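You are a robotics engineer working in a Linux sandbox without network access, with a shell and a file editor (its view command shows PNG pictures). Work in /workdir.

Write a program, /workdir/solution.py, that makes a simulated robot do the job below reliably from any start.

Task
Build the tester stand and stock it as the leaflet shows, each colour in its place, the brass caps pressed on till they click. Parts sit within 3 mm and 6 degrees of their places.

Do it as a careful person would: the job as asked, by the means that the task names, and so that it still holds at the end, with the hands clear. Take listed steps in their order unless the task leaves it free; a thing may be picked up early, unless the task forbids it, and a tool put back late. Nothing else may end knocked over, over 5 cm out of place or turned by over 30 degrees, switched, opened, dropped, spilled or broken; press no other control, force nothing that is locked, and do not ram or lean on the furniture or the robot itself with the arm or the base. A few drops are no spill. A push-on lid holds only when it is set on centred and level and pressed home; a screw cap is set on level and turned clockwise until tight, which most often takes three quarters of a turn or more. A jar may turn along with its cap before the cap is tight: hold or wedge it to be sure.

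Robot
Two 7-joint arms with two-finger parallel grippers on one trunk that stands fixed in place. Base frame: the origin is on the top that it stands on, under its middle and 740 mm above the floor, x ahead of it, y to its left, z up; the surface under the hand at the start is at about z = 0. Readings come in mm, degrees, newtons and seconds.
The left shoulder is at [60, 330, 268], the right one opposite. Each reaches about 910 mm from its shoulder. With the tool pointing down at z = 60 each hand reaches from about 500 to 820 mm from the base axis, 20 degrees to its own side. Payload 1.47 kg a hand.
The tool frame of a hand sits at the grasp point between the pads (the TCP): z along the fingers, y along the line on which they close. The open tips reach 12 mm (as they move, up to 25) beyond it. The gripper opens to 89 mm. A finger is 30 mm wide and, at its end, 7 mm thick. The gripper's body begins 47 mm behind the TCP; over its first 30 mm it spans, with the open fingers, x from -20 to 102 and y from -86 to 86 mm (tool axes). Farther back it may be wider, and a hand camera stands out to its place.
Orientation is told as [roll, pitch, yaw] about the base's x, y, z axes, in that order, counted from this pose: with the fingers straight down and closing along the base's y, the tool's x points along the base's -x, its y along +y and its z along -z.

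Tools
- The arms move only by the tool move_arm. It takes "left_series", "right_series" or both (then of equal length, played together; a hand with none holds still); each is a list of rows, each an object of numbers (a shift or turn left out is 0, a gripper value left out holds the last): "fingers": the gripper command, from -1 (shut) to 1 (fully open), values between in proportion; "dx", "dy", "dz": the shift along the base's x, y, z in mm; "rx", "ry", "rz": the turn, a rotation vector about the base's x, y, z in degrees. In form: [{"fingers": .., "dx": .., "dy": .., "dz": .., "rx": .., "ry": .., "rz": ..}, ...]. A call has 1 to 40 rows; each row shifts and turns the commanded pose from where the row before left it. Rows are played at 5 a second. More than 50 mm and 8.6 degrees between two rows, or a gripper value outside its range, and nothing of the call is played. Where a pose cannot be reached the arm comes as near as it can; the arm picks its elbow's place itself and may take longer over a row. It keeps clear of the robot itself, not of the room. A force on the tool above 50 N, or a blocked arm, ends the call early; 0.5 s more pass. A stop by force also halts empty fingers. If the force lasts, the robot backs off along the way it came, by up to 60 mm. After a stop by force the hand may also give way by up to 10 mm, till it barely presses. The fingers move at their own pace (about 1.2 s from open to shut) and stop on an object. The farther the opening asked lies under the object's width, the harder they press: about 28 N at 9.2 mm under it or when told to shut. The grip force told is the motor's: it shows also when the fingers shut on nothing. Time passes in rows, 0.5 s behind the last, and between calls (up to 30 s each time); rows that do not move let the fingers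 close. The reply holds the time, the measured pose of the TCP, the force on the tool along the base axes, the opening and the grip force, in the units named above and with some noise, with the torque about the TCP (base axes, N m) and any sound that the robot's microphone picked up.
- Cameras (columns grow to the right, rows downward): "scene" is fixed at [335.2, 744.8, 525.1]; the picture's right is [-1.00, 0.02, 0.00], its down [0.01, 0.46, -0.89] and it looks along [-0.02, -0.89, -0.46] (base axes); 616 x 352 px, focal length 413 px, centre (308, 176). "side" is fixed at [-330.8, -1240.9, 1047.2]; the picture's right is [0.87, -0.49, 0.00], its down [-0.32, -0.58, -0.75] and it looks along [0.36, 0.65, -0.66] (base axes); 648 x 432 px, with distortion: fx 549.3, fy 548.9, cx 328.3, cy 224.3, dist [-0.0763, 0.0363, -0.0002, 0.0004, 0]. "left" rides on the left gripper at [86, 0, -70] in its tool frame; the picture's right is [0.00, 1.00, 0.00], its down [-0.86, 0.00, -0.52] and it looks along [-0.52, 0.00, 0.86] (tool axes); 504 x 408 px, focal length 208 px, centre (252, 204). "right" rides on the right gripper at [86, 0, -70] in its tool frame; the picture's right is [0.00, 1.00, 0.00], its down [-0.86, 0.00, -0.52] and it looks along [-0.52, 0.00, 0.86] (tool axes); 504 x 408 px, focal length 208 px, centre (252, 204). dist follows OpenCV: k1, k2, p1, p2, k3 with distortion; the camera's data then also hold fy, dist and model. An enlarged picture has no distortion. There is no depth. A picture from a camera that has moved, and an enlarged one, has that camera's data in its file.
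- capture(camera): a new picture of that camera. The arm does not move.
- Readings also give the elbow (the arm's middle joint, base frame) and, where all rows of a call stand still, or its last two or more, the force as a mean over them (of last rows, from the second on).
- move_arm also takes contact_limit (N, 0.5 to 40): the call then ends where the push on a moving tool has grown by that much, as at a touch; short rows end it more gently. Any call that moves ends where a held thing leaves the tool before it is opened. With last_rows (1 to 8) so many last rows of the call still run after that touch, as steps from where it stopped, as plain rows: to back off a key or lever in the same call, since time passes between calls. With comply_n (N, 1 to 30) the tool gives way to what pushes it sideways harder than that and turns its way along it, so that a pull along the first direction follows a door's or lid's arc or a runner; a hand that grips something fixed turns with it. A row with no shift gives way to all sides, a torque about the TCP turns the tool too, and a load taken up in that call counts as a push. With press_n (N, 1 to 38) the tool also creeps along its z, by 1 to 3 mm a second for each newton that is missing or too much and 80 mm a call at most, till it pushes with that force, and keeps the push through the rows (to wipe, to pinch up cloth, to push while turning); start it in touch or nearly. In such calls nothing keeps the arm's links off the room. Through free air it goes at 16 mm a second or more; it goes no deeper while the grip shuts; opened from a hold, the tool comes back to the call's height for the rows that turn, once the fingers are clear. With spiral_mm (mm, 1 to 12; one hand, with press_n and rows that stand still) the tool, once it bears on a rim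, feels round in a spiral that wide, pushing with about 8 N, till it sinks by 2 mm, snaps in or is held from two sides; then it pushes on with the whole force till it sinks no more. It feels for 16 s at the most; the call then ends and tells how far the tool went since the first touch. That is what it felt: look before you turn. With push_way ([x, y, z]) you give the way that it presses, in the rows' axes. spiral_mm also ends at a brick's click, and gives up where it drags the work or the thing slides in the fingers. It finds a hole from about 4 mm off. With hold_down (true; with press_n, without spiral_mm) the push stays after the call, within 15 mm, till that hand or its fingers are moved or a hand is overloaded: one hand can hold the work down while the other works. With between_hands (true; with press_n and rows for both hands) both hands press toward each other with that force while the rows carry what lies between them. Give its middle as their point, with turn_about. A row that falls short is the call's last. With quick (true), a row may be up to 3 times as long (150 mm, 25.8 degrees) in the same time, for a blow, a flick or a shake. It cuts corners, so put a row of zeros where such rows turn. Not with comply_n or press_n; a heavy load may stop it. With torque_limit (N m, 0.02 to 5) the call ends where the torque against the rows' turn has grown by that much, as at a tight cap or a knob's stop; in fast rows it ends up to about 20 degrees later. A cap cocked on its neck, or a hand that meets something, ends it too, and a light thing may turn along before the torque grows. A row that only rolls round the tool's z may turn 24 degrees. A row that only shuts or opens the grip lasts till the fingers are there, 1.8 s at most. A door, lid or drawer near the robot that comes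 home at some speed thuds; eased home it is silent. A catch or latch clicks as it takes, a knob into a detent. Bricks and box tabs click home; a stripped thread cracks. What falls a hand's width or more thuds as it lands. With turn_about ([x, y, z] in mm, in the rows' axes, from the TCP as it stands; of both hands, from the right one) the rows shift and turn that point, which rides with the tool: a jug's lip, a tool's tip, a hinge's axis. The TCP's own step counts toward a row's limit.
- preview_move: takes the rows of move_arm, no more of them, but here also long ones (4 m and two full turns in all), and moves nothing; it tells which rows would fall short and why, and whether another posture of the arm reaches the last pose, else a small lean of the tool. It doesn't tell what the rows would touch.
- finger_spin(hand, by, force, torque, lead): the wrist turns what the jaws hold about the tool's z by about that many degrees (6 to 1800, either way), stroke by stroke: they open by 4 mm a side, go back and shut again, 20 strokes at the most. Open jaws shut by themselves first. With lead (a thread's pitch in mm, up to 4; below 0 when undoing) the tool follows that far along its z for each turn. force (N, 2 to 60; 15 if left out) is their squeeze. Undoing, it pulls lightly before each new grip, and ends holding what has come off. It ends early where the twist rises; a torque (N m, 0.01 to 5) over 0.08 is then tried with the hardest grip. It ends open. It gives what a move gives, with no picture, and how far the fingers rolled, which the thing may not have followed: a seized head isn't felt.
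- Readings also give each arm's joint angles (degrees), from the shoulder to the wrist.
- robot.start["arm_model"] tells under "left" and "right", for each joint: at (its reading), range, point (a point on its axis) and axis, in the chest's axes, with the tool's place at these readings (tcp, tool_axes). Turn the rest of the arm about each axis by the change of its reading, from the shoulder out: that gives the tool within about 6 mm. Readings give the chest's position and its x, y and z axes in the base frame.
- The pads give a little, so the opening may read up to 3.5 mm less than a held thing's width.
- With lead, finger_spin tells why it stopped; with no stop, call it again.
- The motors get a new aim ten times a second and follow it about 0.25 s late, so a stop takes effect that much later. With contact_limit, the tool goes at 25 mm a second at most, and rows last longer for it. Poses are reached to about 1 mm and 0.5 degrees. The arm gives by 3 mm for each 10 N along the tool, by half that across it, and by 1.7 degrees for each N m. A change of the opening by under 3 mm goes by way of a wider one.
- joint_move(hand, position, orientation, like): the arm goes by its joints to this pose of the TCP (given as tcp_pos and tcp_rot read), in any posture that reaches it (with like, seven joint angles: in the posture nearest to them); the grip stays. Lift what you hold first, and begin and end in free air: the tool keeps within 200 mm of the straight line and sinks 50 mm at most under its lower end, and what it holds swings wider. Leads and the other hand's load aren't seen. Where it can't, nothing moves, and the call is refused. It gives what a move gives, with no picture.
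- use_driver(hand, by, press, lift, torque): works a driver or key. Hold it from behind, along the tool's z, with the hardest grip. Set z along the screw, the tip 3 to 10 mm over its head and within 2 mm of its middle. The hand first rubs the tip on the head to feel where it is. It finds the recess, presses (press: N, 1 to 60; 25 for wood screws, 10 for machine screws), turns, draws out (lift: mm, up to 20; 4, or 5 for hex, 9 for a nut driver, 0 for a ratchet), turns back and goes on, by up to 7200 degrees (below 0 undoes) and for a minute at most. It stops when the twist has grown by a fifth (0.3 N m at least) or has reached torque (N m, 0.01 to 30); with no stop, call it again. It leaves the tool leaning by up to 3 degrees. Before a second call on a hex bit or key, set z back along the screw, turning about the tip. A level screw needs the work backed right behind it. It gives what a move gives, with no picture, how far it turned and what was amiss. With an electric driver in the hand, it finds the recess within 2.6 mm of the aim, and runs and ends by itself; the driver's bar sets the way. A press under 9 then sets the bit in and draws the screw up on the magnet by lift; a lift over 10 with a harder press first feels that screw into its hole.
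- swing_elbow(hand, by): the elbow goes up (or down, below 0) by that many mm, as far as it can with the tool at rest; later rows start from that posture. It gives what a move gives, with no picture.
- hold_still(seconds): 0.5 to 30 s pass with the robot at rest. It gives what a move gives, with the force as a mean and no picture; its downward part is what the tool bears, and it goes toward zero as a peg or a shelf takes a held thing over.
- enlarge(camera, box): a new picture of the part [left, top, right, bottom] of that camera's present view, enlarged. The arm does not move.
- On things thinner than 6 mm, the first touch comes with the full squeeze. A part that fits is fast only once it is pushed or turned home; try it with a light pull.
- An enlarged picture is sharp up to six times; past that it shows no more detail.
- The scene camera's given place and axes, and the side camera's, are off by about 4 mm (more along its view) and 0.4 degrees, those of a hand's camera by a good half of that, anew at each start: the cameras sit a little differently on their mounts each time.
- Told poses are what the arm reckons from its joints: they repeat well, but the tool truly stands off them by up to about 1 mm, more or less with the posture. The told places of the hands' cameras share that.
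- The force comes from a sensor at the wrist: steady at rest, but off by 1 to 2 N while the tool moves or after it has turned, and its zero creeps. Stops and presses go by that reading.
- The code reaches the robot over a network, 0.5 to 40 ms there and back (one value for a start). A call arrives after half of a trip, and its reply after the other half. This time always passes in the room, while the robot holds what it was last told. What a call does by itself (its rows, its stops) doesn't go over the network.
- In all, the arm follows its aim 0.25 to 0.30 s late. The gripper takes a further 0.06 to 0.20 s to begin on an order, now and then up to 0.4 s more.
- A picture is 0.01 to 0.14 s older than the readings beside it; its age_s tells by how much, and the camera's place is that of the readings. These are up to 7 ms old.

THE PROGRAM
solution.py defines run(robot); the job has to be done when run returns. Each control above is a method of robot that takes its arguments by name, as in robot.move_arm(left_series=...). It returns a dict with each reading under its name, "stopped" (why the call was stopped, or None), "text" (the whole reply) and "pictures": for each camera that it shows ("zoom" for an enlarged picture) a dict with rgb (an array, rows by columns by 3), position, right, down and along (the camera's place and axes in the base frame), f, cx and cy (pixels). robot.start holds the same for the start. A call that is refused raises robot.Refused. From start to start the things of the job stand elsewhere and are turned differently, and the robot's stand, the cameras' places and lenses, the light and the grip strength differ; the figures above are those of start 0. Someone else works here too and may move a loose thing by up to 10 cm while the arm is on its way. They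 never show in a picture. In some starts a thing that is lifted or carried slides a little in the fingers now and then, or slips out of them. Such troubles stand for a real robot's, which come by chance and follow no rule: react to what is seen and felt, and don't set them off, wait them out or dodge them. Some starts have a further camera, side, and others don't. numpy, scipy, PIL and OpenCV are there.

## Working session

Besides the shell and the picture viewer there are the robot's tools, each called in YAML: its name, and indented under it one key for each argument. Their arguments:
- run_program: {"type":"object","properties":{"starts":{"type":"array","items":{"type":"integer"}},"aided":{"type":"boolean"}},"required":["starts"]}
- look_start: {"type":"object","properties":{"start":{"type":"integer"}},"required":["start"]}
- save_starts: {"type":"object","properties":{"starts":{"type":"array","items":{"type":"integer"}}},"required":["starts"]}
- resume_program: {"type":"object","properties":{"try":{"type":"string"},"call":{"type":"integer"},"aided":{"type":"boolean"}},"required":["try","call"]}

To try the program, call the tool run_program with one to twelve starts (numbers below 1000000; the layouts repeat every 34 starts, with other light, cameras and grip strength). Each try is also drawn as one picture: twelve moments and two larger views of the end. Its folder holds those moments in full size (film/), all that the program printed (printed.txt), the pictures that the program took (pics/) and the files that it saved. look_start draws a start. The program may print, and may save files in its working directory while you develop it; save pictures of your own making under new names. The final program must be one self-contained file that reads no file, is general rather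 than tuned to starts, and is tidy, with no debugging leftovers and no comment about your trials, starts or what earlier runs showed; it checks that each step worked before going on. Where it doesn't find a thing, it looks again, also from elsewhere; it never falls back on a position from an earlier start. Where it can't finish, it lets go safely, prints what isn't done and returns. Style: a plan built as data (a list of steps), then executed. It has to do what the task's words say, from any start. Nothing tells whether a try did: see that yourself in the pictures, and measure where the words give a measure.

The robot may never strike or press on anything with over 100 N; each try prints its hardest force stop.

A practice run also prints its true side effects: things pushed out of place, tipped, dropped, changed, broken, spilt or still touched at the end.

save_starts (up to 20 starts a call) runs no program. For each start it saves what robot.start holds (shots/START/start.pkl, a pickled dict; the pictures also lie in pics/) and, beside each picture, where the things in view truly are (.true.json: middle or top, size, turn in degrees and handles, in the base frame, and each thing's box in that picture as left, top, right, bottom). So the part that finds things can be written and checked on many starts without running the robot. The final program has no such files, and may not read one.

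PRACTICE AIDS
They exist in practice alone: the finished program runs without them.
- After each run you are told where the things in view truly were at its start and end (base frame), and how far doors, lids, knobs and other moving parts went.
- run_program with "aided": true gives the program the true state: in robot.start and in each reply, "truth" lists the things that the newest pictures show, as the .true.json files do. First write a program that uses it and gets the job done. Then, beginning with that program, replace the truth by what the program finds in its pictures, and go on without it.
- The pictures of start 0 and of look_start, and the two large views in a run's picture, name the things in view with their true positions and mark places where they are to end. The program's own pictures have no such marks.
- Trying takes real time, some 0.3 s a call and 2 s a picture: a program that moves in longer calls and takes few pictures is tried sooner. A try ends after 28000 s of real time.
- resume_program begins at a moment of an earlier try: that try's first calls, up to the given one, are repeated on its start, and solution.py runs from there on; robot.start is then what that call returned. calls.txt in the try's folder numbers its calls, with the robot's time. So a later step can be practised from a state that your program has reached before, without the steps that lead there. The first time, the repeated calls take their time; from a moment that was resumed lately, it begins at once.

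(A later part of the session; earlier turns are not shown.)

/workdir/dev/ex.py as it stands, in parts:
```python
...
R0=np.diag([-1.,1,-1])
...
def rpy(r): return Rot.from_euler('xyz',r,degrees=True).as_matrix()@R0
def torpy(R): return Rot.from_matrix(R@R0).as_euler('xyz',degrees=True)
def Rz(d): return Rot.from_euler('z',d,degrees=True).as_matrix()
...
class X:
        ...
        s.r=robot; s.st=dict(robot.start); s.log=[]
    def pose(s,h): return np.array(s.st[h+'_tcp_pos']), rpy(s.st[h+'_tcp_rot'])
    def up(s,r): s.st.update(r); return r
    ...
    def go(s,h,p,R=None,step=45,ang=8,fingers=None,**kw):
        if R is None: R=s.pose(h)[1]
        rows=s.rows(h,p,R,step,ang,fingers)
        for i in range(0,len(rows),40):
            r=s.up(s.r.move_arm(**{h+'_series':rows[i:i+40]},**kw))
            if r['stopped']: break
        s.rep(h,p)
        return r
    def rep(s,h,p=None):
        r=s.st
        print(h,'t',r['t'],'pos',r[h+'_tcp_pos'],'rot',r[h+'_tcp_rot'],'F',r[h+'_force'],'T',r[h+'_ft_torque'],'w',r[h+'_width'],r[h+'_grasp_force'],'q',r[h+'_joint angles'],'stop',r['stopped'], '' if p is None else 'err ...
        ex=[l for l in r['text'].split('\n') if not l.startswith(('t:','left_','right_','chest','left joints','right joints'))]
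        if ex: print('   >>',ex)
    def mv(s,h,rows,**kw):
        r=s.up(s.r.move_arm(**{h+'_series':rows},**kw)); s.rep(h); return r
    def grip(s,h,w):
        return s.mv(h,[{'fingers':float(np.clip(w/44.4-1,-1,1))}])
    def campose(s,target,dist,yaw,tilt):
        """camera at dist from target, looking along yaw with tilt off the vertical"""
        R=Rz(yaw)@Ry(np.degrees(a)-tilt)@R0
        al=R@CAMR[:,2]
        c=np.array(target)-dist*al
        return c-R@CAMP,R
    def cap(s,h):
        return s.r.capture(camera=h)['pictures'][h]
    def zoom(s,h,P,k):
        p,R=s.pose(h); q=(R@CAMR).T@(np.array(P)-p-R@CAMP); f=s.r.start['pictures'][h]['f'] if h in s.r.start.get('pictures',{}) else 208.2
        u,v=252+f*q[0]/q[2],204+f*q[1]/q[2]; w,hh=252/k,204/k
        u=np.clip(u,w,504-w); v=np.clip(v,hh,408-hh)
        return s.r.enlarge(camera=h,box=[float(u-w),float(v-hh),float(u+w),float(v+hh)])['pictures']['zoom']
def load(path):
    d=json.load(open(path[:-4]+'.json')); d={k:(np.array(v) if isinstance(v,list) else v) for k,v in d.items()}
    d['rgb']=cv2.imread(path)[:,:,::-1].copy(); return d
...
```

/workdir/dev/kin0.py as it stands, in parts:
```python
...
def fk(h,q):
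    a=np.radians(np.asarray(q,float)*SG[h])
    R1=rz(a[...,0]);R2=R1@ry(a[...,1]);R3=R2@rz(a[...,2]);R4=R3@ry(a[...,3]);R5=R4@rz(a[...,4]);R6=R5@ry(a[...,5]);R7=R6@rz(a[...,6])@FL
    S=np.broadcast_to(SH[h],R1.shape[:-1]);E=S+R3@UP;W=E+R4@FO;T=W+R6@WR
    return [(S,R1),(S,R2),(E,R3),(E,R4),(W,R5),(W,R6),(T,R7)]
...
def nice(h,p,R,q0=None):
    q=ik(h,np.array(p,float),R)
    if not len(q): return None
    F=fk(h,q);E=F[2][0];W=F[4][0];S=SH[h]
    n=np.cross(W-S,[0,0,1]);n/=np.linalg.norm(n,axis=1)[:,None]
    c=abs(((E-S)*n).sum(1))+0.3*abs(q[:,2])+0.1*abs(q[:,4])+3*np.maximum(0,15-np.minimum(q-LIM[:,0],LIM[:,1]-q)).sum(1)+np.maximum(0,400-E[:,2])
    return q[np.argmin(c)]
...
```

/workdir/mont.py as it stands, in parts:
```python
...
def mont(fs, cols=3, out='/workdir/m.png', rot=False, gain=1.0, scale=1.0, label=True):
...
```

View /workdir/m.png

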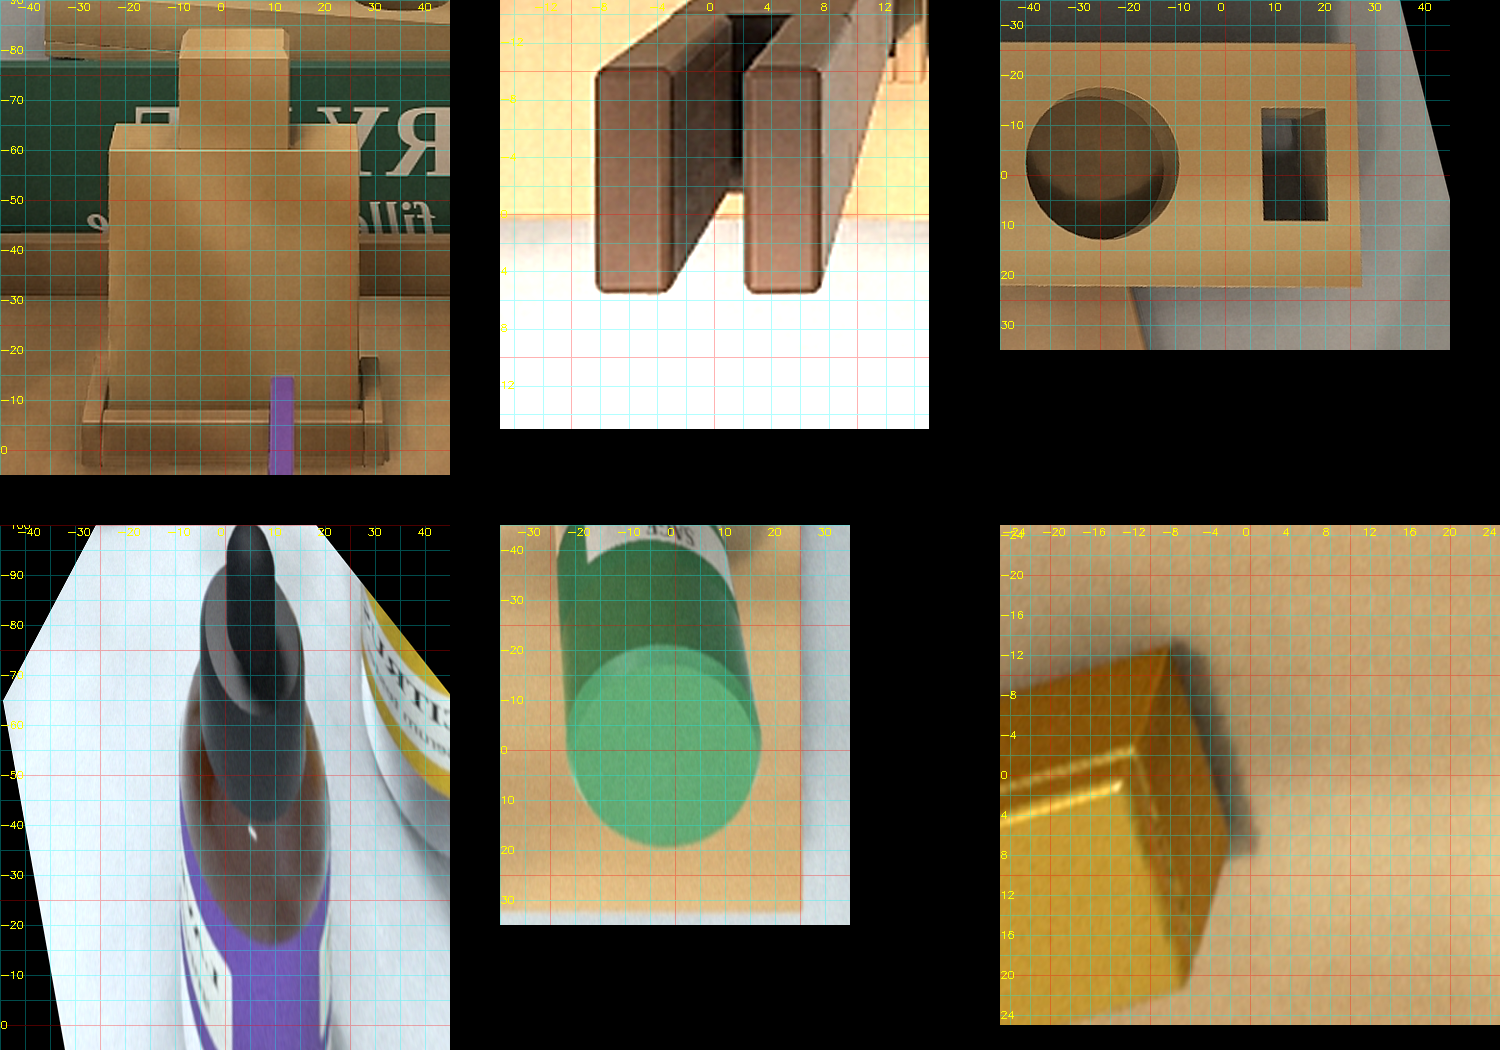

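```bash
cd /workdir; cat > dev/open0.py <<'EOF'
from kin0 import *
def tip(w): return 12+np.sqrt(54.73**2-(w/2-9.4)**2)-42.04
class A(X):
    def rep(s,h,p=None):
        r=s.st
        ex=[l for l in r['text'].split('\n') if not l.startswith(('t:','left_','right_','chest','left joints','right joints'))]
        if s.verbose or ex or r['stopped']: print(' ',h[0],r['t'],r[h+'_tcp_pos'],r[h+'_tcp_rot'],'F',r[h+'_force'],'T',r[h+'_ft_torque'],'w',r[h+'_width'],r[h+'_grasp_force'],r['stopped'] or '',ex or '')
    verbose=False
    def show(s,h):
        s.verbose=True; s.rep(h); s.verbose=False
    def fine(s,h,p,R):
        s.go(h,p,R); 
        for i in range(2):
            if np.linalg.norm(s.pose(h)[0]-p)>0.25: s.go(h,p,R)
    def over(s,h,p,R,z=340):
        a,Ra=s.pose(h)
        if a[2]<z-5: s.go(h,[a[0],a[1],z],Ra)
        q=nice(h,[p[0],p[1],z],R); P,RR=fk(h,q)[-1]
        s.up(s.r.joint_move(hand=h,position=P.tolist(),orientation=torpy(RR).tolist(),like=q.tolist()))
    def pick(s,h,xy,ztip,yaw,w,z=340,extra=12):
        R=Rz(yaw)@R0; p=np.array([*xy,ztip+tip(w)])
        s.over(h,p,R,z); s.grip(h,w+extra)
        s.fine(h,p+[0,0,45],R); s.fine(h,p,R); s.grip(h,0); s.show(h)
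        s.go(h,p+[0,0,30],R,step=15); s.show(h)
        s.held=p; s.cap(h)
    def put(s,h,xy,zrim,depth,yaw,zfrom,w,z=340,press=10,release=True):
        R=Rz(yaw)@R0; p=np.array([*xy,s.held[2]-zfrom+zrim])
        s.over(h,p,R,z); s.fine(h,p+[0,0,40],R); s.cap(h); s.fine(h,p+[0,0,3],R); s.cap(h); s.show(h)
        s.go(h,p-[0,0,depth+3],R,step=4,contact_limit=4); d=p[2]-s.pose(h)[0][2]; print('  depth',round(d,1))
        if d<3:
            s.mv(h,[{}]*3,press_n=press,spiral_mm=4); s.show(h)
            d=p[2]-s.pose(h)[0][2]; print('  depth',round(d,1),'offset',(s.pose(h)[0]-p)[:2].round(1))
        if release:
            s.grip(h,w+10); s.show(h); s.go(h,s.pose(h)[0]+[0,0,60],R); s.cap(h)
EOF
cat > solution.py <<'EOF'
import sys,time; sys.path.insert(0,'/workdir/dev')
from open0 import *
def run(robot):
    x=A(robot)
    x.over('left',[390,350],Rz(180)@R0,380)
    def b(X,Y): return (280+Y,-120-X)
    h='right'
    for src,X in (((240,-395),132),((325,-395),-132)):
        print('cheek'); x.pick(h,src,55,180,12); x.put(h,b(X,26),26,22,180,9,12)
    print('shelf'); x.pick(h,(222,-618),3,167,50); x.put(h,b(0,26),26-14+80,22,90,0,50)
    x.over(h,[400,-400],Rz(180)@R0,380)
    h='left'
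    for src,z0,X in (((448,-35),0,-93),((360,281),9,-31),((237,199),9,31)):
        print('bottle'); x.pick(h,src,z0+35,0,30); x.put(h,b(X,26),92,22,0,z0,30)
    print('jar'); x.pick(h,(381,355),22,0,40); x.put(h,b(-31,-32),26,22,0,0,40)
EOF
```

```text
(no output)
```

run_program:
  starts: [13]

```text
start 13: the program ran to its end; ended at 223 s after 179 calls; force stops 0; side effects: none; picture: runs/009_start13/film.png
truly, at the start (base frame, mm): tester stand base middle [280.0, -120.0, 13.0], turned -90.0 degrees; shelf cheek middle [240.0, -395.0, 49.0], turned -90.0 degrees; forked post middle [460.0, -395.0, 120.0], turned -90.0 degrees; shelf cheek middle [325.0, -395.0, 49.0], turned -90.0 degrees; forked post middle [460.0, -340.0, 120.0], turned -90.0 degrees; bottle shelf middle [222.0, -618.0, 10.0], turned 167.0 degrees; header sign middle [345.0, -450.0, 35.0], turned 0.0 degrees; purple serum tester middle [448.0, -35.0, 48.0], turned -140.0 degrees; purple cream tester middle [271.0, 315.0, 25.0], turned -169.0 degrees; purple name plate middle [335.0, -337.0, 26.0], turned -90.0 degrees; pink serum tester middle [360.0, 281.0, 57.0], turned -26.0 degrees; pink cream tester middle [381.0, 355.0, 20.0], turned -22.0 degrees; pink name plate middle [225.0, -337.0, 26.0], turned -90.0 degrees; green serum tester middle [237.0, 199.0, 57.0], turned -26.0 degrees; green cream tester middle [131.0, 125.0, 20.0], turned 148.0 degrees; green name plate middle [390.0, -337.0, 26.0], turned -90.0 degrees
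truly, at the end (base frame, mm): tester stand base middle [280.0, -120.0, 13.0], turned -90.0 degrees; shelf cheek middle [296.0, -251.0, 47.0], turned -90.0 degrees; forked post middle [460.0, -395.0, 120.0], turned -90.0 degrees; shelf cheek middle [306.0, 13.0, 50.0], turned -90.0 degrees; forked post middle [460.0, -340.0, 120.0], turned -90.0 degrees; bottle shelf middle [307.0, -119.0, 84.0], turned 90.0 degrees; header sign middle [345.0, -450.0, 35.0], turned 0.0 degrees; purple serum tester middle [307.0, -25.0, 124.0], turned -143.0 degrees; purple cream tester middle [271.0, 315.0, 25.0], turned -169.0 degrees; purple name plate middle [335.0, -337.0, 26.0], turned -90.0 degrees; pink serum tester middle [308.0, -87.0, 126.0], turned -26.0 degrees; pink cream tester middle [248.0, -89.0, 30.0], turned -21.0 degrees; pink name plate middle [225.0, -337.0, 26.0], turned -90.0 degrees; green serum tester middle [308.0, -149.0, 127.0], turned -26.0 degrees; green cream tester middle [131.0, 125.0, 20.0], turned 148.0 degrees; green name plate middle [390.0, -337.0, 26.0], turned -90.0 degrees
e force on the tool changed by as much as was asked; the commanded pose now lies on the row's line, as far along as the tool got ["stopped in row 6 (left hand): the force on the tool changed by as much as was asked; the commanded pose now lies on the row's line, as far along as the tool got"]
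  depth 14.3
  l 146.3 [306.3, -89.1, 137.0] [-0.1, 0.0, 0.0] F [-0.2, 0.0, -0.1] T [0.01, -0.03, -0.01] w 39.6 0.1  
bottle
  l 158.4 [236.2, 198.7, 69.5] [0.1, -0.2, 0.0] F [-0.5, 0.0, 2.2] T [0.03, -0.05, -0.01] w 30.0 28.4  
  l 159.4 [237.1, 199.2, 97.7] [-0.3, 0.0, 0.0] F [-0.1, 0.0, -0.9] T [0.01, -0.03, 0.0] w 30.0 27.9  
  l 169.9 [306.2, -150.6, 154.5] [0.0, 0.0, 0.1] F [0.0, -0.2, -0.8] T [0.03, 0.0, 0.0] w 30.0 27.7  
  l 171.9 [306.1, -151.5, 140.1] [0.0, 0.0, 0.1] F [-0.4, 0.2, 0.3] T [-0.01, -0.07, 0.01] w 30.0 28.3 stopped in row 7 (left hand): the force on the tool changed by as much as was asked; the commanded pose now lies on the row's line, as far along as the tool got ["stopped in row 7 (left hand): the force on the tool changed by as much as was asked; the commanded pose now lies on the row's line, as far along as the tool got"]
  depth 11.3
  l 173.0 [306.1, -151.3, 140.1] [0.0, 0.0, 0.1] F [-0.5, -0.2, -0.1] T [0.03, -0.08, 0.0] w 39.6 0.1  
jar
  l 188.5 [381.8, 355.5, 46.0] [0.0, -0.1, 0.0] F [-0.2, 0.2, 0.7] T [-0.06, -0.01, 0.0] w 40.4 27.9  
  l 189.5 [380.3, 355.6, 75.7] [0.0, -0.1, 0.0] F [0.1, 0.0, -0.6] T [0.0, 0.01, 0.0] w 40.4 27.9  
  l 202.5 [247.8, -88.2, 74.1] [-0.2, 0.0, 0.3] F [0.2, 0.4, -0.4] T [-0.06, 0.04, 0.0] w 40.4 28.0  
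  l 203.7 [248.5, -88.9, 73.2] [-0.2, -0.1, -0.2] F [-0.8, -0.4, -0.3] T [0.06, -0.15, -0.01] w 40.4 28.2 stopped in row 3 (left hand): the force on the tool changed by as much as was asked; the commanded pose now lies on the row's line, as far along as the tool got ["stopped in row 3 (left hand): the force on the tool changed by as much as was asked; the commanded pose now lies on the row's line, as far along as the tool got"]
  depth -1.5
  l 220.8 [247.6, -90.0, 72.3] [-0.5, -0.6, 1.6] F [0.1, -1.0, 7.0] T [0.11, -0.46, -0.05] w 40.4 27.7  ['the left tool went since the first touch: [-0.5, 0.3, -0.2]']
  l 220.8 [247.6, -90.0, 72.3] [-0.5, -0.6, 1.6] F [0.1, -1.0, 7.0] T [0.11, -0.46, -0.05] w 40.4 27.7  ['the left tool went since the first touch: [-0.5, 0.3, -0.2]']
  depth -0.6 offset [-0.4 -1. ]
  l 222.4 [247.7, -89.9, 72.4] [-0.4, -0.6, 1.6] F [-0.3, -0.4, -0.2] T [0.06, -0.07, 0.0] w 50.0 0.0
```

```bash
cd /workdir; d=$(ls -d runs/* | tail -1); sed 's/stopped in row.*/STOP/' $d/printed.txt | head -52 | cut -c1-220; python3 mont.py -r -c 6 -g 1.3 -s 0.62 $(ls $d/pics/[0-9][0-9][0-9]_*.png | grep -v 000_)
```

```text
cheek
  r 16.8 [239.6, -394.5, 79.8] [0.0, 0.0, 180.0] F [-0.1, 0.2, 2.5] T [-0.18, 0.09, 0.01] w 12.0 27.8  
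  r 17.7 [239.6, -394.7, 109.3] [-0.1, 0.0, 179.9] F [-0.3, 1.3, 2.0] T [-0.1, 0.08, -0.02] w 12.0 13.8  
  r 28.0 [306.3, -251.9, 101.9] [-0.1, 0.3, -179.6] F [-9.4, 1.0, 25.1] T [-0.14, 0.17, -0.03] w 12.0 27.8  
  r 29.4 [304.4, -252.1, 91.9] [-0.1, -0.3, -179.6] F [-0.1, 0.0, -0.3] T [-0.01, -0.01, 0.0] w 12.0 28.2 STOP
  depth 4.7
  r 30.6 [304.1, -253.2, 92.0] [-0.1, -0.3, -179.7] F [0.0, 0.0, -0.1] T [-0.01, 0.01, -0.01] w 22.0 0.1  
cheek
  r 42.7 [324.8, -395.3, 80.1] [0.0, 0.1, 179.7] F [-0.1, 0.2, 0.0] T [-0.02, -0.02, 0.0] w 12.0 27.4  
  r 43.7 [325.0, -395.1, 108.7] [0.1, 0.3, -179.8] F [-0.3, -0.2, -0.7] T [0.02, -0.04, -0.01] w 12.0 28.0  
  r 54.6 [306.6, 12.6, 99.5] [0.2, 0.0, 180.0] F [3.2, 0.2, 0.0] T [0.0, -0.17, 0.01] w 12.0 27.9  
  r 56.2 [306.3, 12.1, 87.9] [-0.3, 0.3, 179.9] F [2.9, -0.5, -0.3] T [0.04, -0.24, 0.02] w 12.0 27.6 STOP
  depth 8.7
  r 57.2 [305.2, 11.3, 87.8] [0.2, -0.3, 179.9] F [0.0, 0.0, 0.1] T [-0.01, 0.01, 0.0] w 22.0 0.1  
shelf
  r 73.2 [221.4, -618.3, 25.1] [0.3, 0.2, 167.2] F [0.6, 0.0, 0.2] T [-0.01, 0.03, 0.0] w 50.0 27.2  
  r 74.4 [222.6, -618.2, 55.7] [0.0, -0.4, 166.7] F [0.1, -0.2, -1.9] T [0.03, 0.01, 0.01] w 50.0 27.4  
  r 83.7 [305.8, -120.1, 120.4] [-0.1, 0.3, 90.4] F [0.3, -0.5, -1.9] T [0.07, 0.01, -0.01] w 50.0 27.5  
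  r 85.7 [306.3, -120.5, 99.8] [0.1, 0.2, 90.1] F [0.2, 0.5, -0.9] T [0.05, 0.07, 0.02] w 50.0 27.6 STOP
  depth 17.6
  r 87.2 [305.9, -120.2, 99.7] [0.0, 0.2, 90.1] F [0.0, 0.0, -0.2] T [0.0, 0.0, 0.0] w 59.6 0.1  
bottle
  l 105.1 [447.6, -35.1, 59.4] [0.1, 0.0, -0.1] F [0.1, -0.5, 0.0] T [0.09, 0.0, 0.0] w 30.0 28.1  
  l 106.2 [448.4, -35.3, 89.2] [0.0, 0.0, -0.1] F [0.0, -0.6, -1.2] T [0.08, -0.01, 0.0] w 30.0 28.1  
  l 114.8 [306.0, -27.8, 153.5] [0.4, 0.1, 0.3] F [0.0, -1.1, -1.1] T [0.15, -0.01, 0.0] w 29.6 28.1  
  l 116.6 [305.9, -26.5, 136.3] [-0.2, 0.2, -0.2] F [-0.8, -0.1, 0.3] T [-0.04, 0.01, -0.02] w 29.6 28.1 STOP
  depth 15.1
  l 117.8 [305.9, -26.5, 136.2] [-0.2, 0.2, -0.2] F [-0.1, 0.2, -0.1] T [-0.05, -0.01, 0.0] w 39.6 0.1  
bottle
  l 131.7 [360.3, 280.2, 67.6] [0.0, -0.2, -0.4] F [-0.6, 0.6, 0.9] T [-0.06, -0.06, -0.01] w 30.0 27.6  
  l 132.8 [359.2, 281.1, 98.5] [0.0, -0.1, 0.1] F [0.0, 0.4, -0.7] T [-0.06, 0.0, -0.02] w 30.0 27.4  
  l 143.3 [306.7, -89.5, 154.0] [0.3, -0.1, 0.0] F [-0.5, 0.3, -1.0] T [-0.05, -0.06, -0.01] w 30.0 27.3  
  l 145.1 [306.3, -89.2, 137.1] [-0.1, 0.0, 0.0] F [-0.3, 0.3, 0.2] T [-0.04, 0.0, 0.0] w 30.0 28.0 STOP
  depth 14.3
  l 146.3 [306.3, -89.1, 137.0] [-0.1, 0.0, 0.0] F [-0.2, 0.0, -0.1] T [0.01, -0.03, -0.01] w 39.6 0.1  
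bottle
  l 158.4 [236.2, 198.7, 69.5] [0.1, -0.2, 0.0] F [-0.5, 0.0, 2.2] T [0.03, -0.05, -0.01] w 30.0 28.4  
  l 159.4 [237.1, 199.2, 97.7] [-0.3, 0.0, 0.0] F [-0.1, 0.0, -0.9] T [0.01, -0.03, 0.0] w 30.0 27.9  
  l 169.9 [306.2, -150.6, 154.5] [0.0, 0.0, 0.1] F [0.0, -0.2, -0.8] T [0.03, 0.0, 0.0] w 30.0 27.7  
  l 171.9 [306.1, -151.5, 140.1] [0.0, 0.0, 0.1] F [-0.4, 0.2, 0.3] T [-0.01, -0.07, 0.01] w 30.0 28.3 STOP
  depth 11.3
  l 173.0 [306.1, -151.3, 140.1] [0.0, 0.0, 0.1] F [-0.5, -0.2, -0.1] T [0.03, -0.08, 0.0] w 39.6 0.1  
jar
  l 188.5 [381.8, 355.5, 46.0] [0.0, -0.1, 0.0] F [-0.2, 0.2, 0.7] T [-0.06, -0.01, 0.0] w 40.4 27.9  
  l 189.5 [380.3, 355.6, 75.7] [0.0, -0.1, 0.0] F [0.1, 0.0, -0.6] T [0.0, 0.01, 0.0] w 40.4 27.9  
  l 202.5 [247.8, -88.2, 74.1] [-0.2, 0.0, 0.3] F [0.2, 0.4, -0.4] T [-0.06, 0.04, 0.0] w 40.4 28.0  
  l 203.7 [248.5, -88.9, 73.2] [-0.2, -0.1, -0.2] F [-0.8, -0.4, -0.3] T [0.06, -0.15, -0.01] w 40.4 28.2 STOP
  depth -1.5
  l 220.8 [247.6, -90.0, 72.3] [-0.5, -0.6, 1.6] F [0.1, -1.0, 7.0] T [0.11, -0.46, -0.05] w 40.4 27.7  ['the left tool went since the first touch: [-0.5, 0.3, -0.2]']
  l 220.8 [247.6, -90.0, 72.3] [-0.5, -0.6, 1.6] F [0.1, -1.0, 7.0] T [0.11, -0.46, -0.05] w 40.4 27.7  ['the left tool went since the first touch: [-0.5, 0.3, -0.2]']
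  depth -0.6 offset [-0.4 -1. ]
  l 222.4 [247.7, -89.9, 72.4] [-0.4, -0.6, 1.6] F [-0.3, -0.4, -0.2] T [0.06, -0.07, 0.0] w 50.0 0.0  
```

View /workdir/m.png

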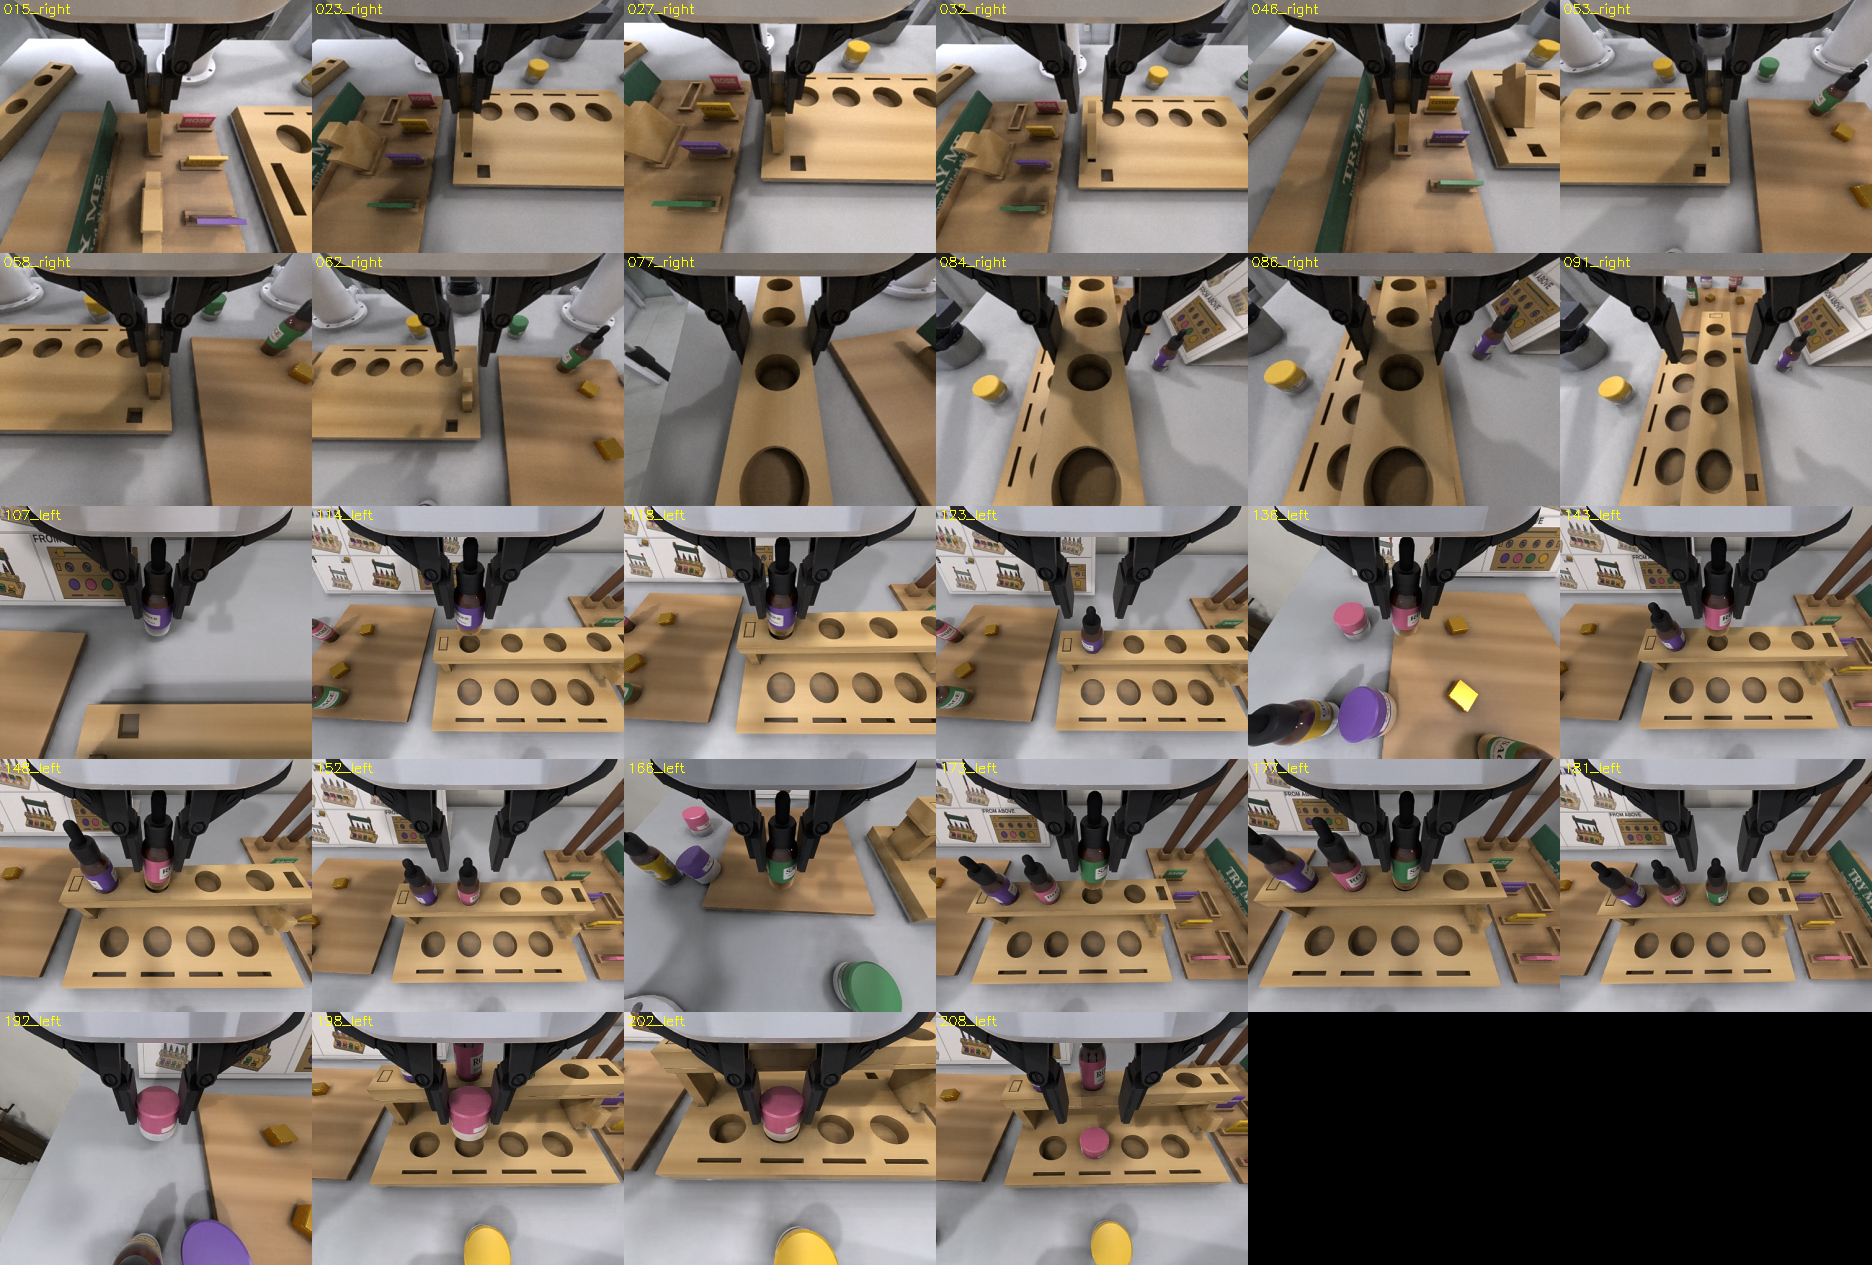

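```bash
cd /workdir; python3 - <<'EOF'
import sys; sys.path.insert(0,'dev')
from ex import *
from mont import mont
D='runs/009_start13/pics/'
ims=[cv2.imread(D+n+'_right.png')[120:330,212:292] for n in ['015','023','027','046','053','058']]
mont(ims,6,rot=True,gain=1.4,scale=3)
EOF
sed -n 1,35p runs/009_start13/calls.txt | tr '\n' ';'
```

```text
1 1.3 s move_arm;2 4.7 s joint_move;3 7.8 s joint_move;4 9.6 s move_arm;5 11.1 s move_arm;6 11.9 s move_arm;7 12.7 s move_arm;8 13.9 s move_arm;9 14.6 s move_arm;10 15.4 s move_arm;11 16.8 s move_arm;12 17.7 s move_arm;13 17.8 s capture;14 19.5 s move_arm;15 21.5 s joint_move;16 23.0 s move_arm;17 24.6 s move_arm;18 25.3 s move_arm;19 25.4 s capture;20 26.3 s move_arm;21 27.3 s move_arm;22 28.0 s move_arm;23 28.1 s capture;24 29.4 s move_arm;25 30.6 s move_arm;26 31.6 s move_arm;27 31.6 s capture;28 33.1 s move_arm;29 34.5 s joint_move;30 35.8 s move_arm;31 37.4 s move_arm;32 38.1 s move_arm;33 38.9 s move_arm;34 39.8 s move_arm;35 40.6 s move_arm;
```

View /workdir/m.png

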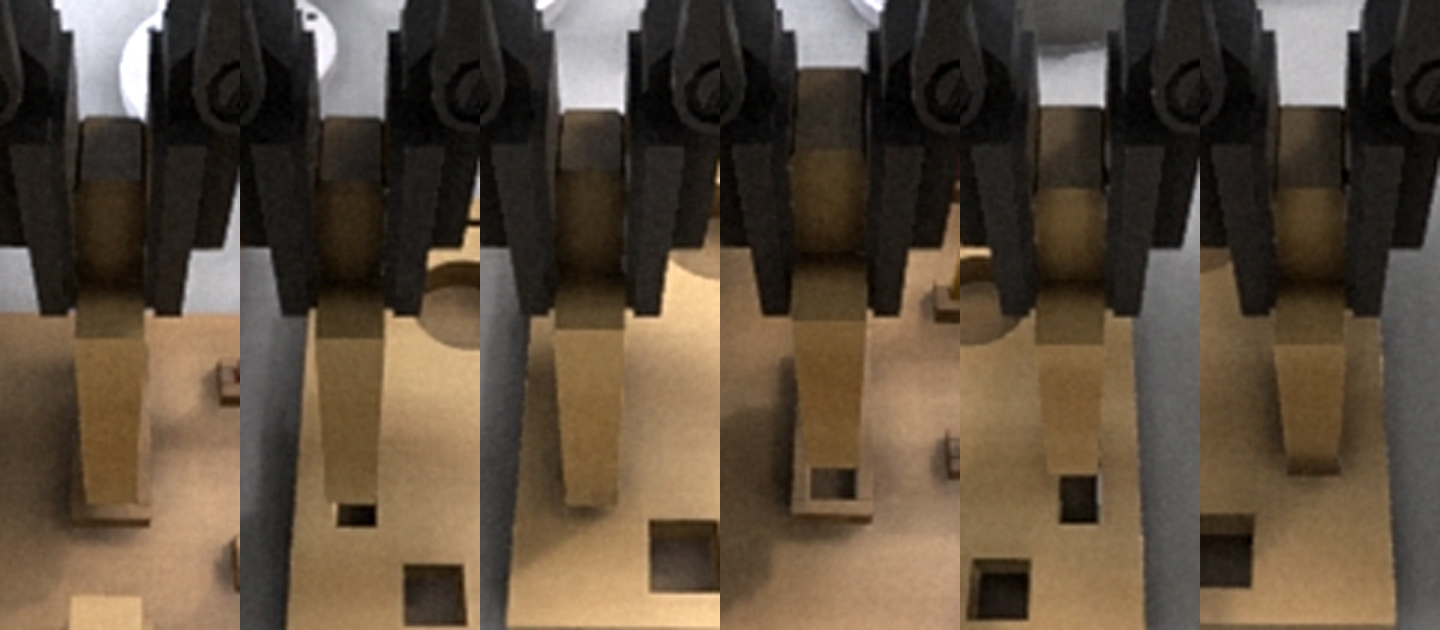

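```bash
cd /workdir; python3 - <<'EOF'
import sys; sys.path.insert(0,'dev')
from ex import *
np.set_printoptions(precision=3,suppress=True,linewidth=150)
for s in range(0,20,3):
  d=pickle.load(open(f'shots/{s}/start.pkl','rb'))
  for h in ('left','right'):
    p=d['pictures'][h];R=rpy(d[h+'_tcp_rot'])
    print(s,h,R.T@(p['position']-d[h+'_tcp_pos']),R.T@p['along'],R.T@p['right'],p['f'],p['cx'],p['cy'],p['rgb'].shape,'dist' in p)
EOF
cat > solution.py <<'EOF'
import sys,time; sys.path.insert(0,'/workdir/dev')
from open0 import *
def run(robot):
    x=A(robot)
    h='right'
    x.over('left',[390,350],Rz(180)@R0,380)
    x.over(h,[330,-100],Rz(180)@R0,300)
    p0=np.array([330,-100,300.])
    def e(): 
        p,R=x.pose(h); return np.r_[p-p0,Rot.from_matrix(R@(Rz(180)@R0).T).as_rotvec(degrees=True)].round(1).tolist()
    print('jm',e())
    x.mv(h,[{}]*5); print('still',e())
    x.up(robot.hold_still(seconds=3)); print('hold',e())
    for k in ('dx','dy','dz','rz'):
      out=[]
      for d in [.3]*5+[-.3]*5:
        x.mv(h,[{k:d*(.5 if k=='rz' else 1)}]); out.append(e()[['dx','dy','dz','rx','ry','rz'].index(k)])
      print(k,out,e())
    for i in range(3):
        x.mv(h,[{'dz':-10}]*3); a=e(); x.mv(h,[{'dz':10}]*3); print('down',a,'up',e())
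    for i in range(2):
      for j in range(5):
        x.mv(h,[{'dz':-2}]*2); print('d',e())
      x.mv(h,[{'dz':20}])
    for k in range(3):
        x.mv(h,[{'dx':20,'dy':20}]); x.mv(h,[{'dx':-20,'dy':-20}]); a=e()
        x.mv(h,[{'dx':-20,'dy':-20}]); x.mv(h,[{'dx':20,'dy':20}]); print(a,e())
EOF
```

```text
0 left [ 86.5  -0.1 -71. ] [-0.517 -0.     0.856] [-0.003  1.    -0.001] 208.2 252.0 204.0 (408, 504, 3) False
0 right [ 86.4    -0.322 -69.9  ] [-0.517  0.001  0.856] [-0.001  1.    -0.002] 208.2 252.0 204.0 (408, 504, 3) False
3 left [ 85.201  -0.551 -70.9  ] [-0.516 -0.001  0.857] [-0.001  1.     0.001] 208.2 252.0 204.0 (408, 504, 3) False
3 right [ 85.3  -0.5 -70. ] [-0.514  0.     0.858] [0.001 1.    0.   ] 208.2 252.0 204.0 (408, 504, 3) False
6 left [ 84.7  -0.2 -70.8] [-0.516 -0.002  0.857] [-0.001  1.     0.002] 208.2 252.0 204.0 (408, 504, 3) False
6 right [ 85.2  -0.2 -69.8] [-0.516 -0.002  0.857] [-0.002  1.     0.001] 208.2 252.0 204.0 (408, 504, 3) False
9 left [ 85.477   0.6   -70.749] [-0.517  0.     0.856] [0.001 1.    0.   ] 208.2 252.0 204.0 (408, 504, 3) False
9 right [ 85.3   0.4 -69.9] [-0.517  0.001  0.856] [ 0.001  1.    -0.   ] 208.2 252.0 204.0 (408, 504, 3) False
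12 left [ 85.924   0.447 -70.749] [-0.519 -0.     0.855] [0.001 1.    0.001] 208.2 252.0 204.0 (408, 504, 3) False
12 right [ 85.5     0.278 -70.001] [-0.518  0.001  0.855] [ 0.001  1.    -0.   ] 208.2 252.0 204.0 (408, 504, 3) False
15 left [ 85.224  -0.451 -70.551] [-0.518 -0.002  0.855] [-0.003  1.     0.001] 208.2 252.0 204.0 (408, 504, 3) False
15 right [ 85.278  -0.2   -69.849] [-0.517 -0.002  0.856] [-0.002  1.     0.001] 208.2 252.0 204.0 (408, 504, 3) False
18 left [ 85.5  -0.8 -71. ] [-0.516  0.002  0.856] [ 0.001  1.    -0.001] 208.2 252.0 204.0 (408, 504, 3) False
18 right [ 85.801  -0.55  -69.4  ] [-0.516  0.001  0.857] [-0.     1.    -0.001] 208.2 252.0 204.0 (408, 504, 3) False
```

run_program:
  starts: [13]

```text
start 13: the program ran to its end; ended at 71 s after 75 calls; force stops 0; side effects: none; picture: runs/010_start13/film.png
truly, at the start (base frame, mm): tester stand base middle [280.0, -120.0, 13.0], turned -90.0 degrees; shelf cheek middle [240.0, -395.0, 49.0], turned -90.0 degrees; forked post middle [460.0, -395.0, 120.0], turned -90.0 degrees; shelf cheek middle [325.0, -395.0, 49.0], turned -90.0 degrees; forked post middle [460.0, -340.0, 120.0], turned -90.0 degrees; bottle shelf middle [222.0, -618.0, 10.0], turned 167.0 degrees; header sign middle [345.0, -450.0, 35.0], turned 0.0 degrees; purple serum tester middle [448.0, -35.0, 48.0], turned -140.0 degrees; purple cream tester middle [271.0, 315.0, 25.0], turned -169.0 degrees; purple name plate middle [335.0, -337.0, 26.0], turned -90.0 degrees; pink serum tester middle [360.0, 281.0, 57.0], turned -26.0 degrees; pink cream tester middle [381.0, 355.0, 20.0], turned -22.0 degrees; pink name plate middle [225.0, -337.0, 26.0], turned -90.0 degrees; green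 serum tester middle [237.0, 199.0, 57.0], turned -26.0 degrees; green cream tester middle [131.0, 125.0, 20.0], turned 148.0 degrees; green name plate middle [390.0, -337.0, 26.0], turned -90.0 degrees
truly, at the end (base frame, mm): tester stand base middle [280.0, -120.0, 13.0], turned -90.0 degrees; shelf cheek middle [240.0, -395.0, 49.0], turned -90.0 degrees; forked post middle [460.0, -395.0, 120.0], turned -90.0 degrees; shelf cheek middle [325.0, -395.0, 49.0], turned -90.0 degrees; forked post middle [460.0, -340.0, 120.0], turned -90.0 degrees; bottle shelf middle [222.0, -618.0, 10.0], turned 167.0 degrees; header sign middle [345.0, -450.0, 35.0], turned 0.0 degrees; purple serum tester middle [448.0, -35.0, 48.0], turned -140.0 degrees; purple cream tester middle [271.0, 315.0, 25.0], turned -169.0 degrees; purple name plate middle [335.0, -337.0, 26.0], turned -90.0 degrees; pink serum tester middle [360.0, 281.0, 57.0], turned -26.0 degrees; pink cream tester middle [381.0, 355.0, 20.0], turned -22.0 degrees; pink name plate middle [225.0, -337.0, 26.0], turned -90.0 degrees; green serum tester middle [237.0, 199.0, 57.0], turned -26.0 degrees; green cream tester middle [131.0, 125.0, 20.0], turned 148.0 degrees; green name plate middle [390.0, -337.0, 26.0], turned -90.0 degrees
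jm [-0.3, -0.2, 0.1, 0.0, 0.1, 0.0]
still [-0.2, -0.2, 0.3, -0.0, 0.1, 0.1]
hold [-0.2, -0.2, 0.3, -0.0, 0.1, 0.1]
dx [-0.2, 0.7, 0.6, 0.6, 1.8, 1.7, 0.5, 0.6, 0.6, -0.4] [-0.4, -0.2, 0.1, -0.0, 0.1, 0.1]
dy [-0.2, 0.9, 0.9, 0.9, 1.7, 1.6, 0.6, 0.7, 0.7, -0.4] [-0.2, -0.4, 0.0, -0.0, 0.1, 0.1]
dz [0.0, 0.0, 1.0, 0.9, 0.9, 0.9, 0.9, 0.9, 0.0, 0.2] [-0.4, -0.2, 0.2, -0.0, 0.1, 0.1]
rz [0.1, 0.1, 0.6, 0.6, 0.6, 0.6, 0.6, 0.6, 0.1, 0.1] [-0.4, -0.2, 0.1, -0.0, 0.1, 0.1]
down [0.0, -0.3, -30.2, -0.0, 0.2, 0.1] up [-0.5, -0.5, -0.3, -0.0, 0.1, 0.1]
down [-0.4, -0.5, -30.0, -0.0, 0.2, 0.1] up [-0.1, 0.0, 0.1, 0.1, 0.1, 0.1]
down [0.2, 0.0, -30.2, -0.0, 0.2, 0.1] up [0.0, -0.2, 0.1, -0.0, 0.1, 0.1]
d [0.0, -0.2, -4.8, -0.0, 0.2, 0.1]
d [0.1, -0.1, -7.9, -0.0, 0.2, 0.1]
d [0.3, -0.1, -12.6, -0.0, 0.2, 0.1]
d [0.1, 0.1, -15.7, -0.0, 0.2, 0.1]
d [0.4, -0.2, -20.3, -0.0, 0.1, 0.1]
d [0.3, -0.2, -3.6, -0.0, 0.2, 0.1]
d [0.3, -0.1, -8.3, -0.0, 0.2, 0.1]
d [0.3, -0.2, -11.8, -0.0, 0.1, 0.1]
d [0.3, -0.1, -15.6, -0.0, 0.2, 0.1]
d [0.3, -0.2, -19.8, -0.0, 0.2, 0.1]
[0.1, -0.4, -0.6, 0.1, 0.1, 0.1] [-0.1, 0.0, 0.2, -0.1, 0.2, 0.1]
[-0.2, 0.0, 0.1, 0.1, 0.0, 0.1] [0.3, -0.1, -0.3, -0.1, 0.2, 0.1]
[-0.2, -0.2, -0.1, 0.1, 0.1, 0.1] [0.4, 0.3, -0.3, -0.0, 0.2, 0.1]
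```

```bash
cd /workdir; cat > solution.py <<'EOF'
import sys,time; sys.path.insert(0,'/workdir/dev')
from open0 import *
def run(robot):
    x=A(robot); x.rep=lambda *a: None
    def J(h,q):
        p,R=fk(h,q)[-1]
        try: return x.up(robot.joint_move(hand=h,position=p.tolist(),orientation=torpy(R).tolist(),like=[float(v) for v in q]))
        except robot.Refused as e: return str(e)
    h='left'
    J(h,nice(h,[390,330,420],Rz(180)@R0))
    p,R=x.campose([200,330,350],560,90,90); J('right',nice('right',p,R))
    mount=[]
    for q in ([0,-20,0,110,0,90,0],[-45,-20,0,110,0,90,0],[-90,-20,0,110,0,90,0]):
        J(h,q); P=x.zoom('right',[170,330,350],1.3); p,R=x.pose('right'); mount.append(R.T@(P['position']-p))
    J('right',nice('right',[400,-250,400],Rz(180)@R0))
    rng=np.random.default_rng(0); data=[]; t=time.time()
    while len(data)<170 and time.time()-t<420:
        r=rng.uniform(110,230); az=np.radians(rng.uniform(80,100))
        R=Rz(rng.uniform(0,360))@Ry(rng.choice([0,0,1])*rng.uniform(-35,35))@R0
        p=np.array([60+r*np.cos(az),330+r*np.sin(az),230])
        q=ik(h,p,R)
        if not len(q): continue
        E=fk(h,q)[2][0]; q=q[(E[:,2]>270)&(abs(q[:,2])<80)&(np.minimum(q-LIM[:,0],LIM[:,1]-q).min(1)>4)]
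        if not len(q): continue
        q=q[rng.integers(len(q))]
        o=J(h,q)
        if isinstance(o,str): data.append(dict(want=q,refused=o)); J(h,[-90,-20,0,110,0,90,0]); continue
        rec=dict(want=q,got=o[h+'_joint angles'],steps=[],w=88,jt=o['text'])
        for k in range(2):
            o=x.mv(h,[{'dz':-24}]*4); rec['steps'].append((o[h+'_joint angles'],o['text'],o['stopped']))
            if 'out of reach' in o['text'] or o['stopped']: break
        data.append(rec)
        x.go(h,x.pose(h)[0]*[1,1,0]+[0,0,240])
        if len(data)%15==0:
            P=x.cap(h); p,R=x.pose(h); mount.append(R.T@(P['position']-p))
    pickle.dump(data,open('self.pkl','wb')); print(len(data),time.time()-t); print(np.round(mount,2).tolist())
EOF
```

```text
(no output)
```

run_program:
  starts: [1]

```text
start 1: the program ran to its end; ended at 602 s after 320 calls; force stops 0; side effects: none; picture: runs/011_start1/film.png
truly, at the start (base frame, mm): tester stand base middle [280.0, -220.0, 13.0], turned -90.0 degrees; shelf cheek middle [240.0, -495.0, 49.0], turned -90.0 degrees; forked post middle [460.0, -495.0, 120.0], turned -90.0 degrees; shelf cheek middle [325.0, -495.0, 49.0], turned -90.0 degrees; forked post middle [460.0, -440.0, 120.0], turned -90.0 degrees; bottle shelf middle [402.0, -681.0, 16.0], turned 14.0 degrees; header sign middle [345.0, -550.0, 35.0], turned 0.0 degrees; purple serum tester middle [117.0, 65.0, 48.0], turned -59.0 degrees; purple cream tester middle [142.0, -38.0, 20.0], turned 125.0 degrees; purple name plate middle [335.0, -437.0, 26.0], turned -90.0 degrees; pink serum tester middle [330.0, 288.0, 48.0], turned -73.0 degrees; pink cream tester middle [406.0, -26.0, 29.0], turned -19.0 degrees; pink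 name plate middle [225.0, -437.0, 26.0], turned -90.0 degrees; green serum tester middle [66.0, -88.0, 48.0], turned 1.0 degrees; green cream tester middle [347.0, 157.0, 29.0], turned -104.0 degrees; green name plate middle [390.0, -437.0, 26.0], turned -90.0 degrees
truly, at the end (base frame, mm): tester stand base middle [280.0, -220.0, 13.0], turned -90.0 degrees; shelf cheek middle [240.0, -495.0, 49.0], turned -90.0 degrees; forked post middle [460.0, -495.0, 120.0], turned -90.0 degrees; shelf cheek middle [325.0, -495.0, 49.0], turned -90.0 degrees; forked post middle [460.0, -440.0, 120.0], turned -90.0 degrees; bottle shelf middle [402.0, -681.0, 16.0], turned 14.0 degrees; header sign middle [345.0, -550.0, 35.0], turned 0.0 degrees; purple serum tester middle [117.0, 65.0, 48.0], turned -59.0 degrees; purple cream tester middle [142.0, -38.0, 20.0], turned 125.0 degrees; purple name plate middle [335.0, -437.0, 26.0], turned -90.0 degrees; pink serum tester middle [330.0, 288.0, 48.0], turned -73.0 degrees; pink cream tester middle [406.0, -26.0, 29.0], turned -19.0 degrees; pink name plate middle [225.0, -437.0, 26.0], turned -90.0 degrees; green serum tester middle [66.0, -88.0, 48.0], turned 1.0 degrees; green cream tester middle [347.0, 157.0, 29.0], turned -104.0 degrees; green name plate middle [390.0, -437.0, 26.0], turned -90.0 degrees
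98 420.6267628669739
[[86.24, -0.18, -70.33], [86.24, -0.28, -70.33], [86.15, -0.08, -70.38], [85.68, 0.4, -71.05], [85.17, 0.21, -70.77], [85.34, -0.24, -70.95], [85.63, 0.23, -71.06]]
```

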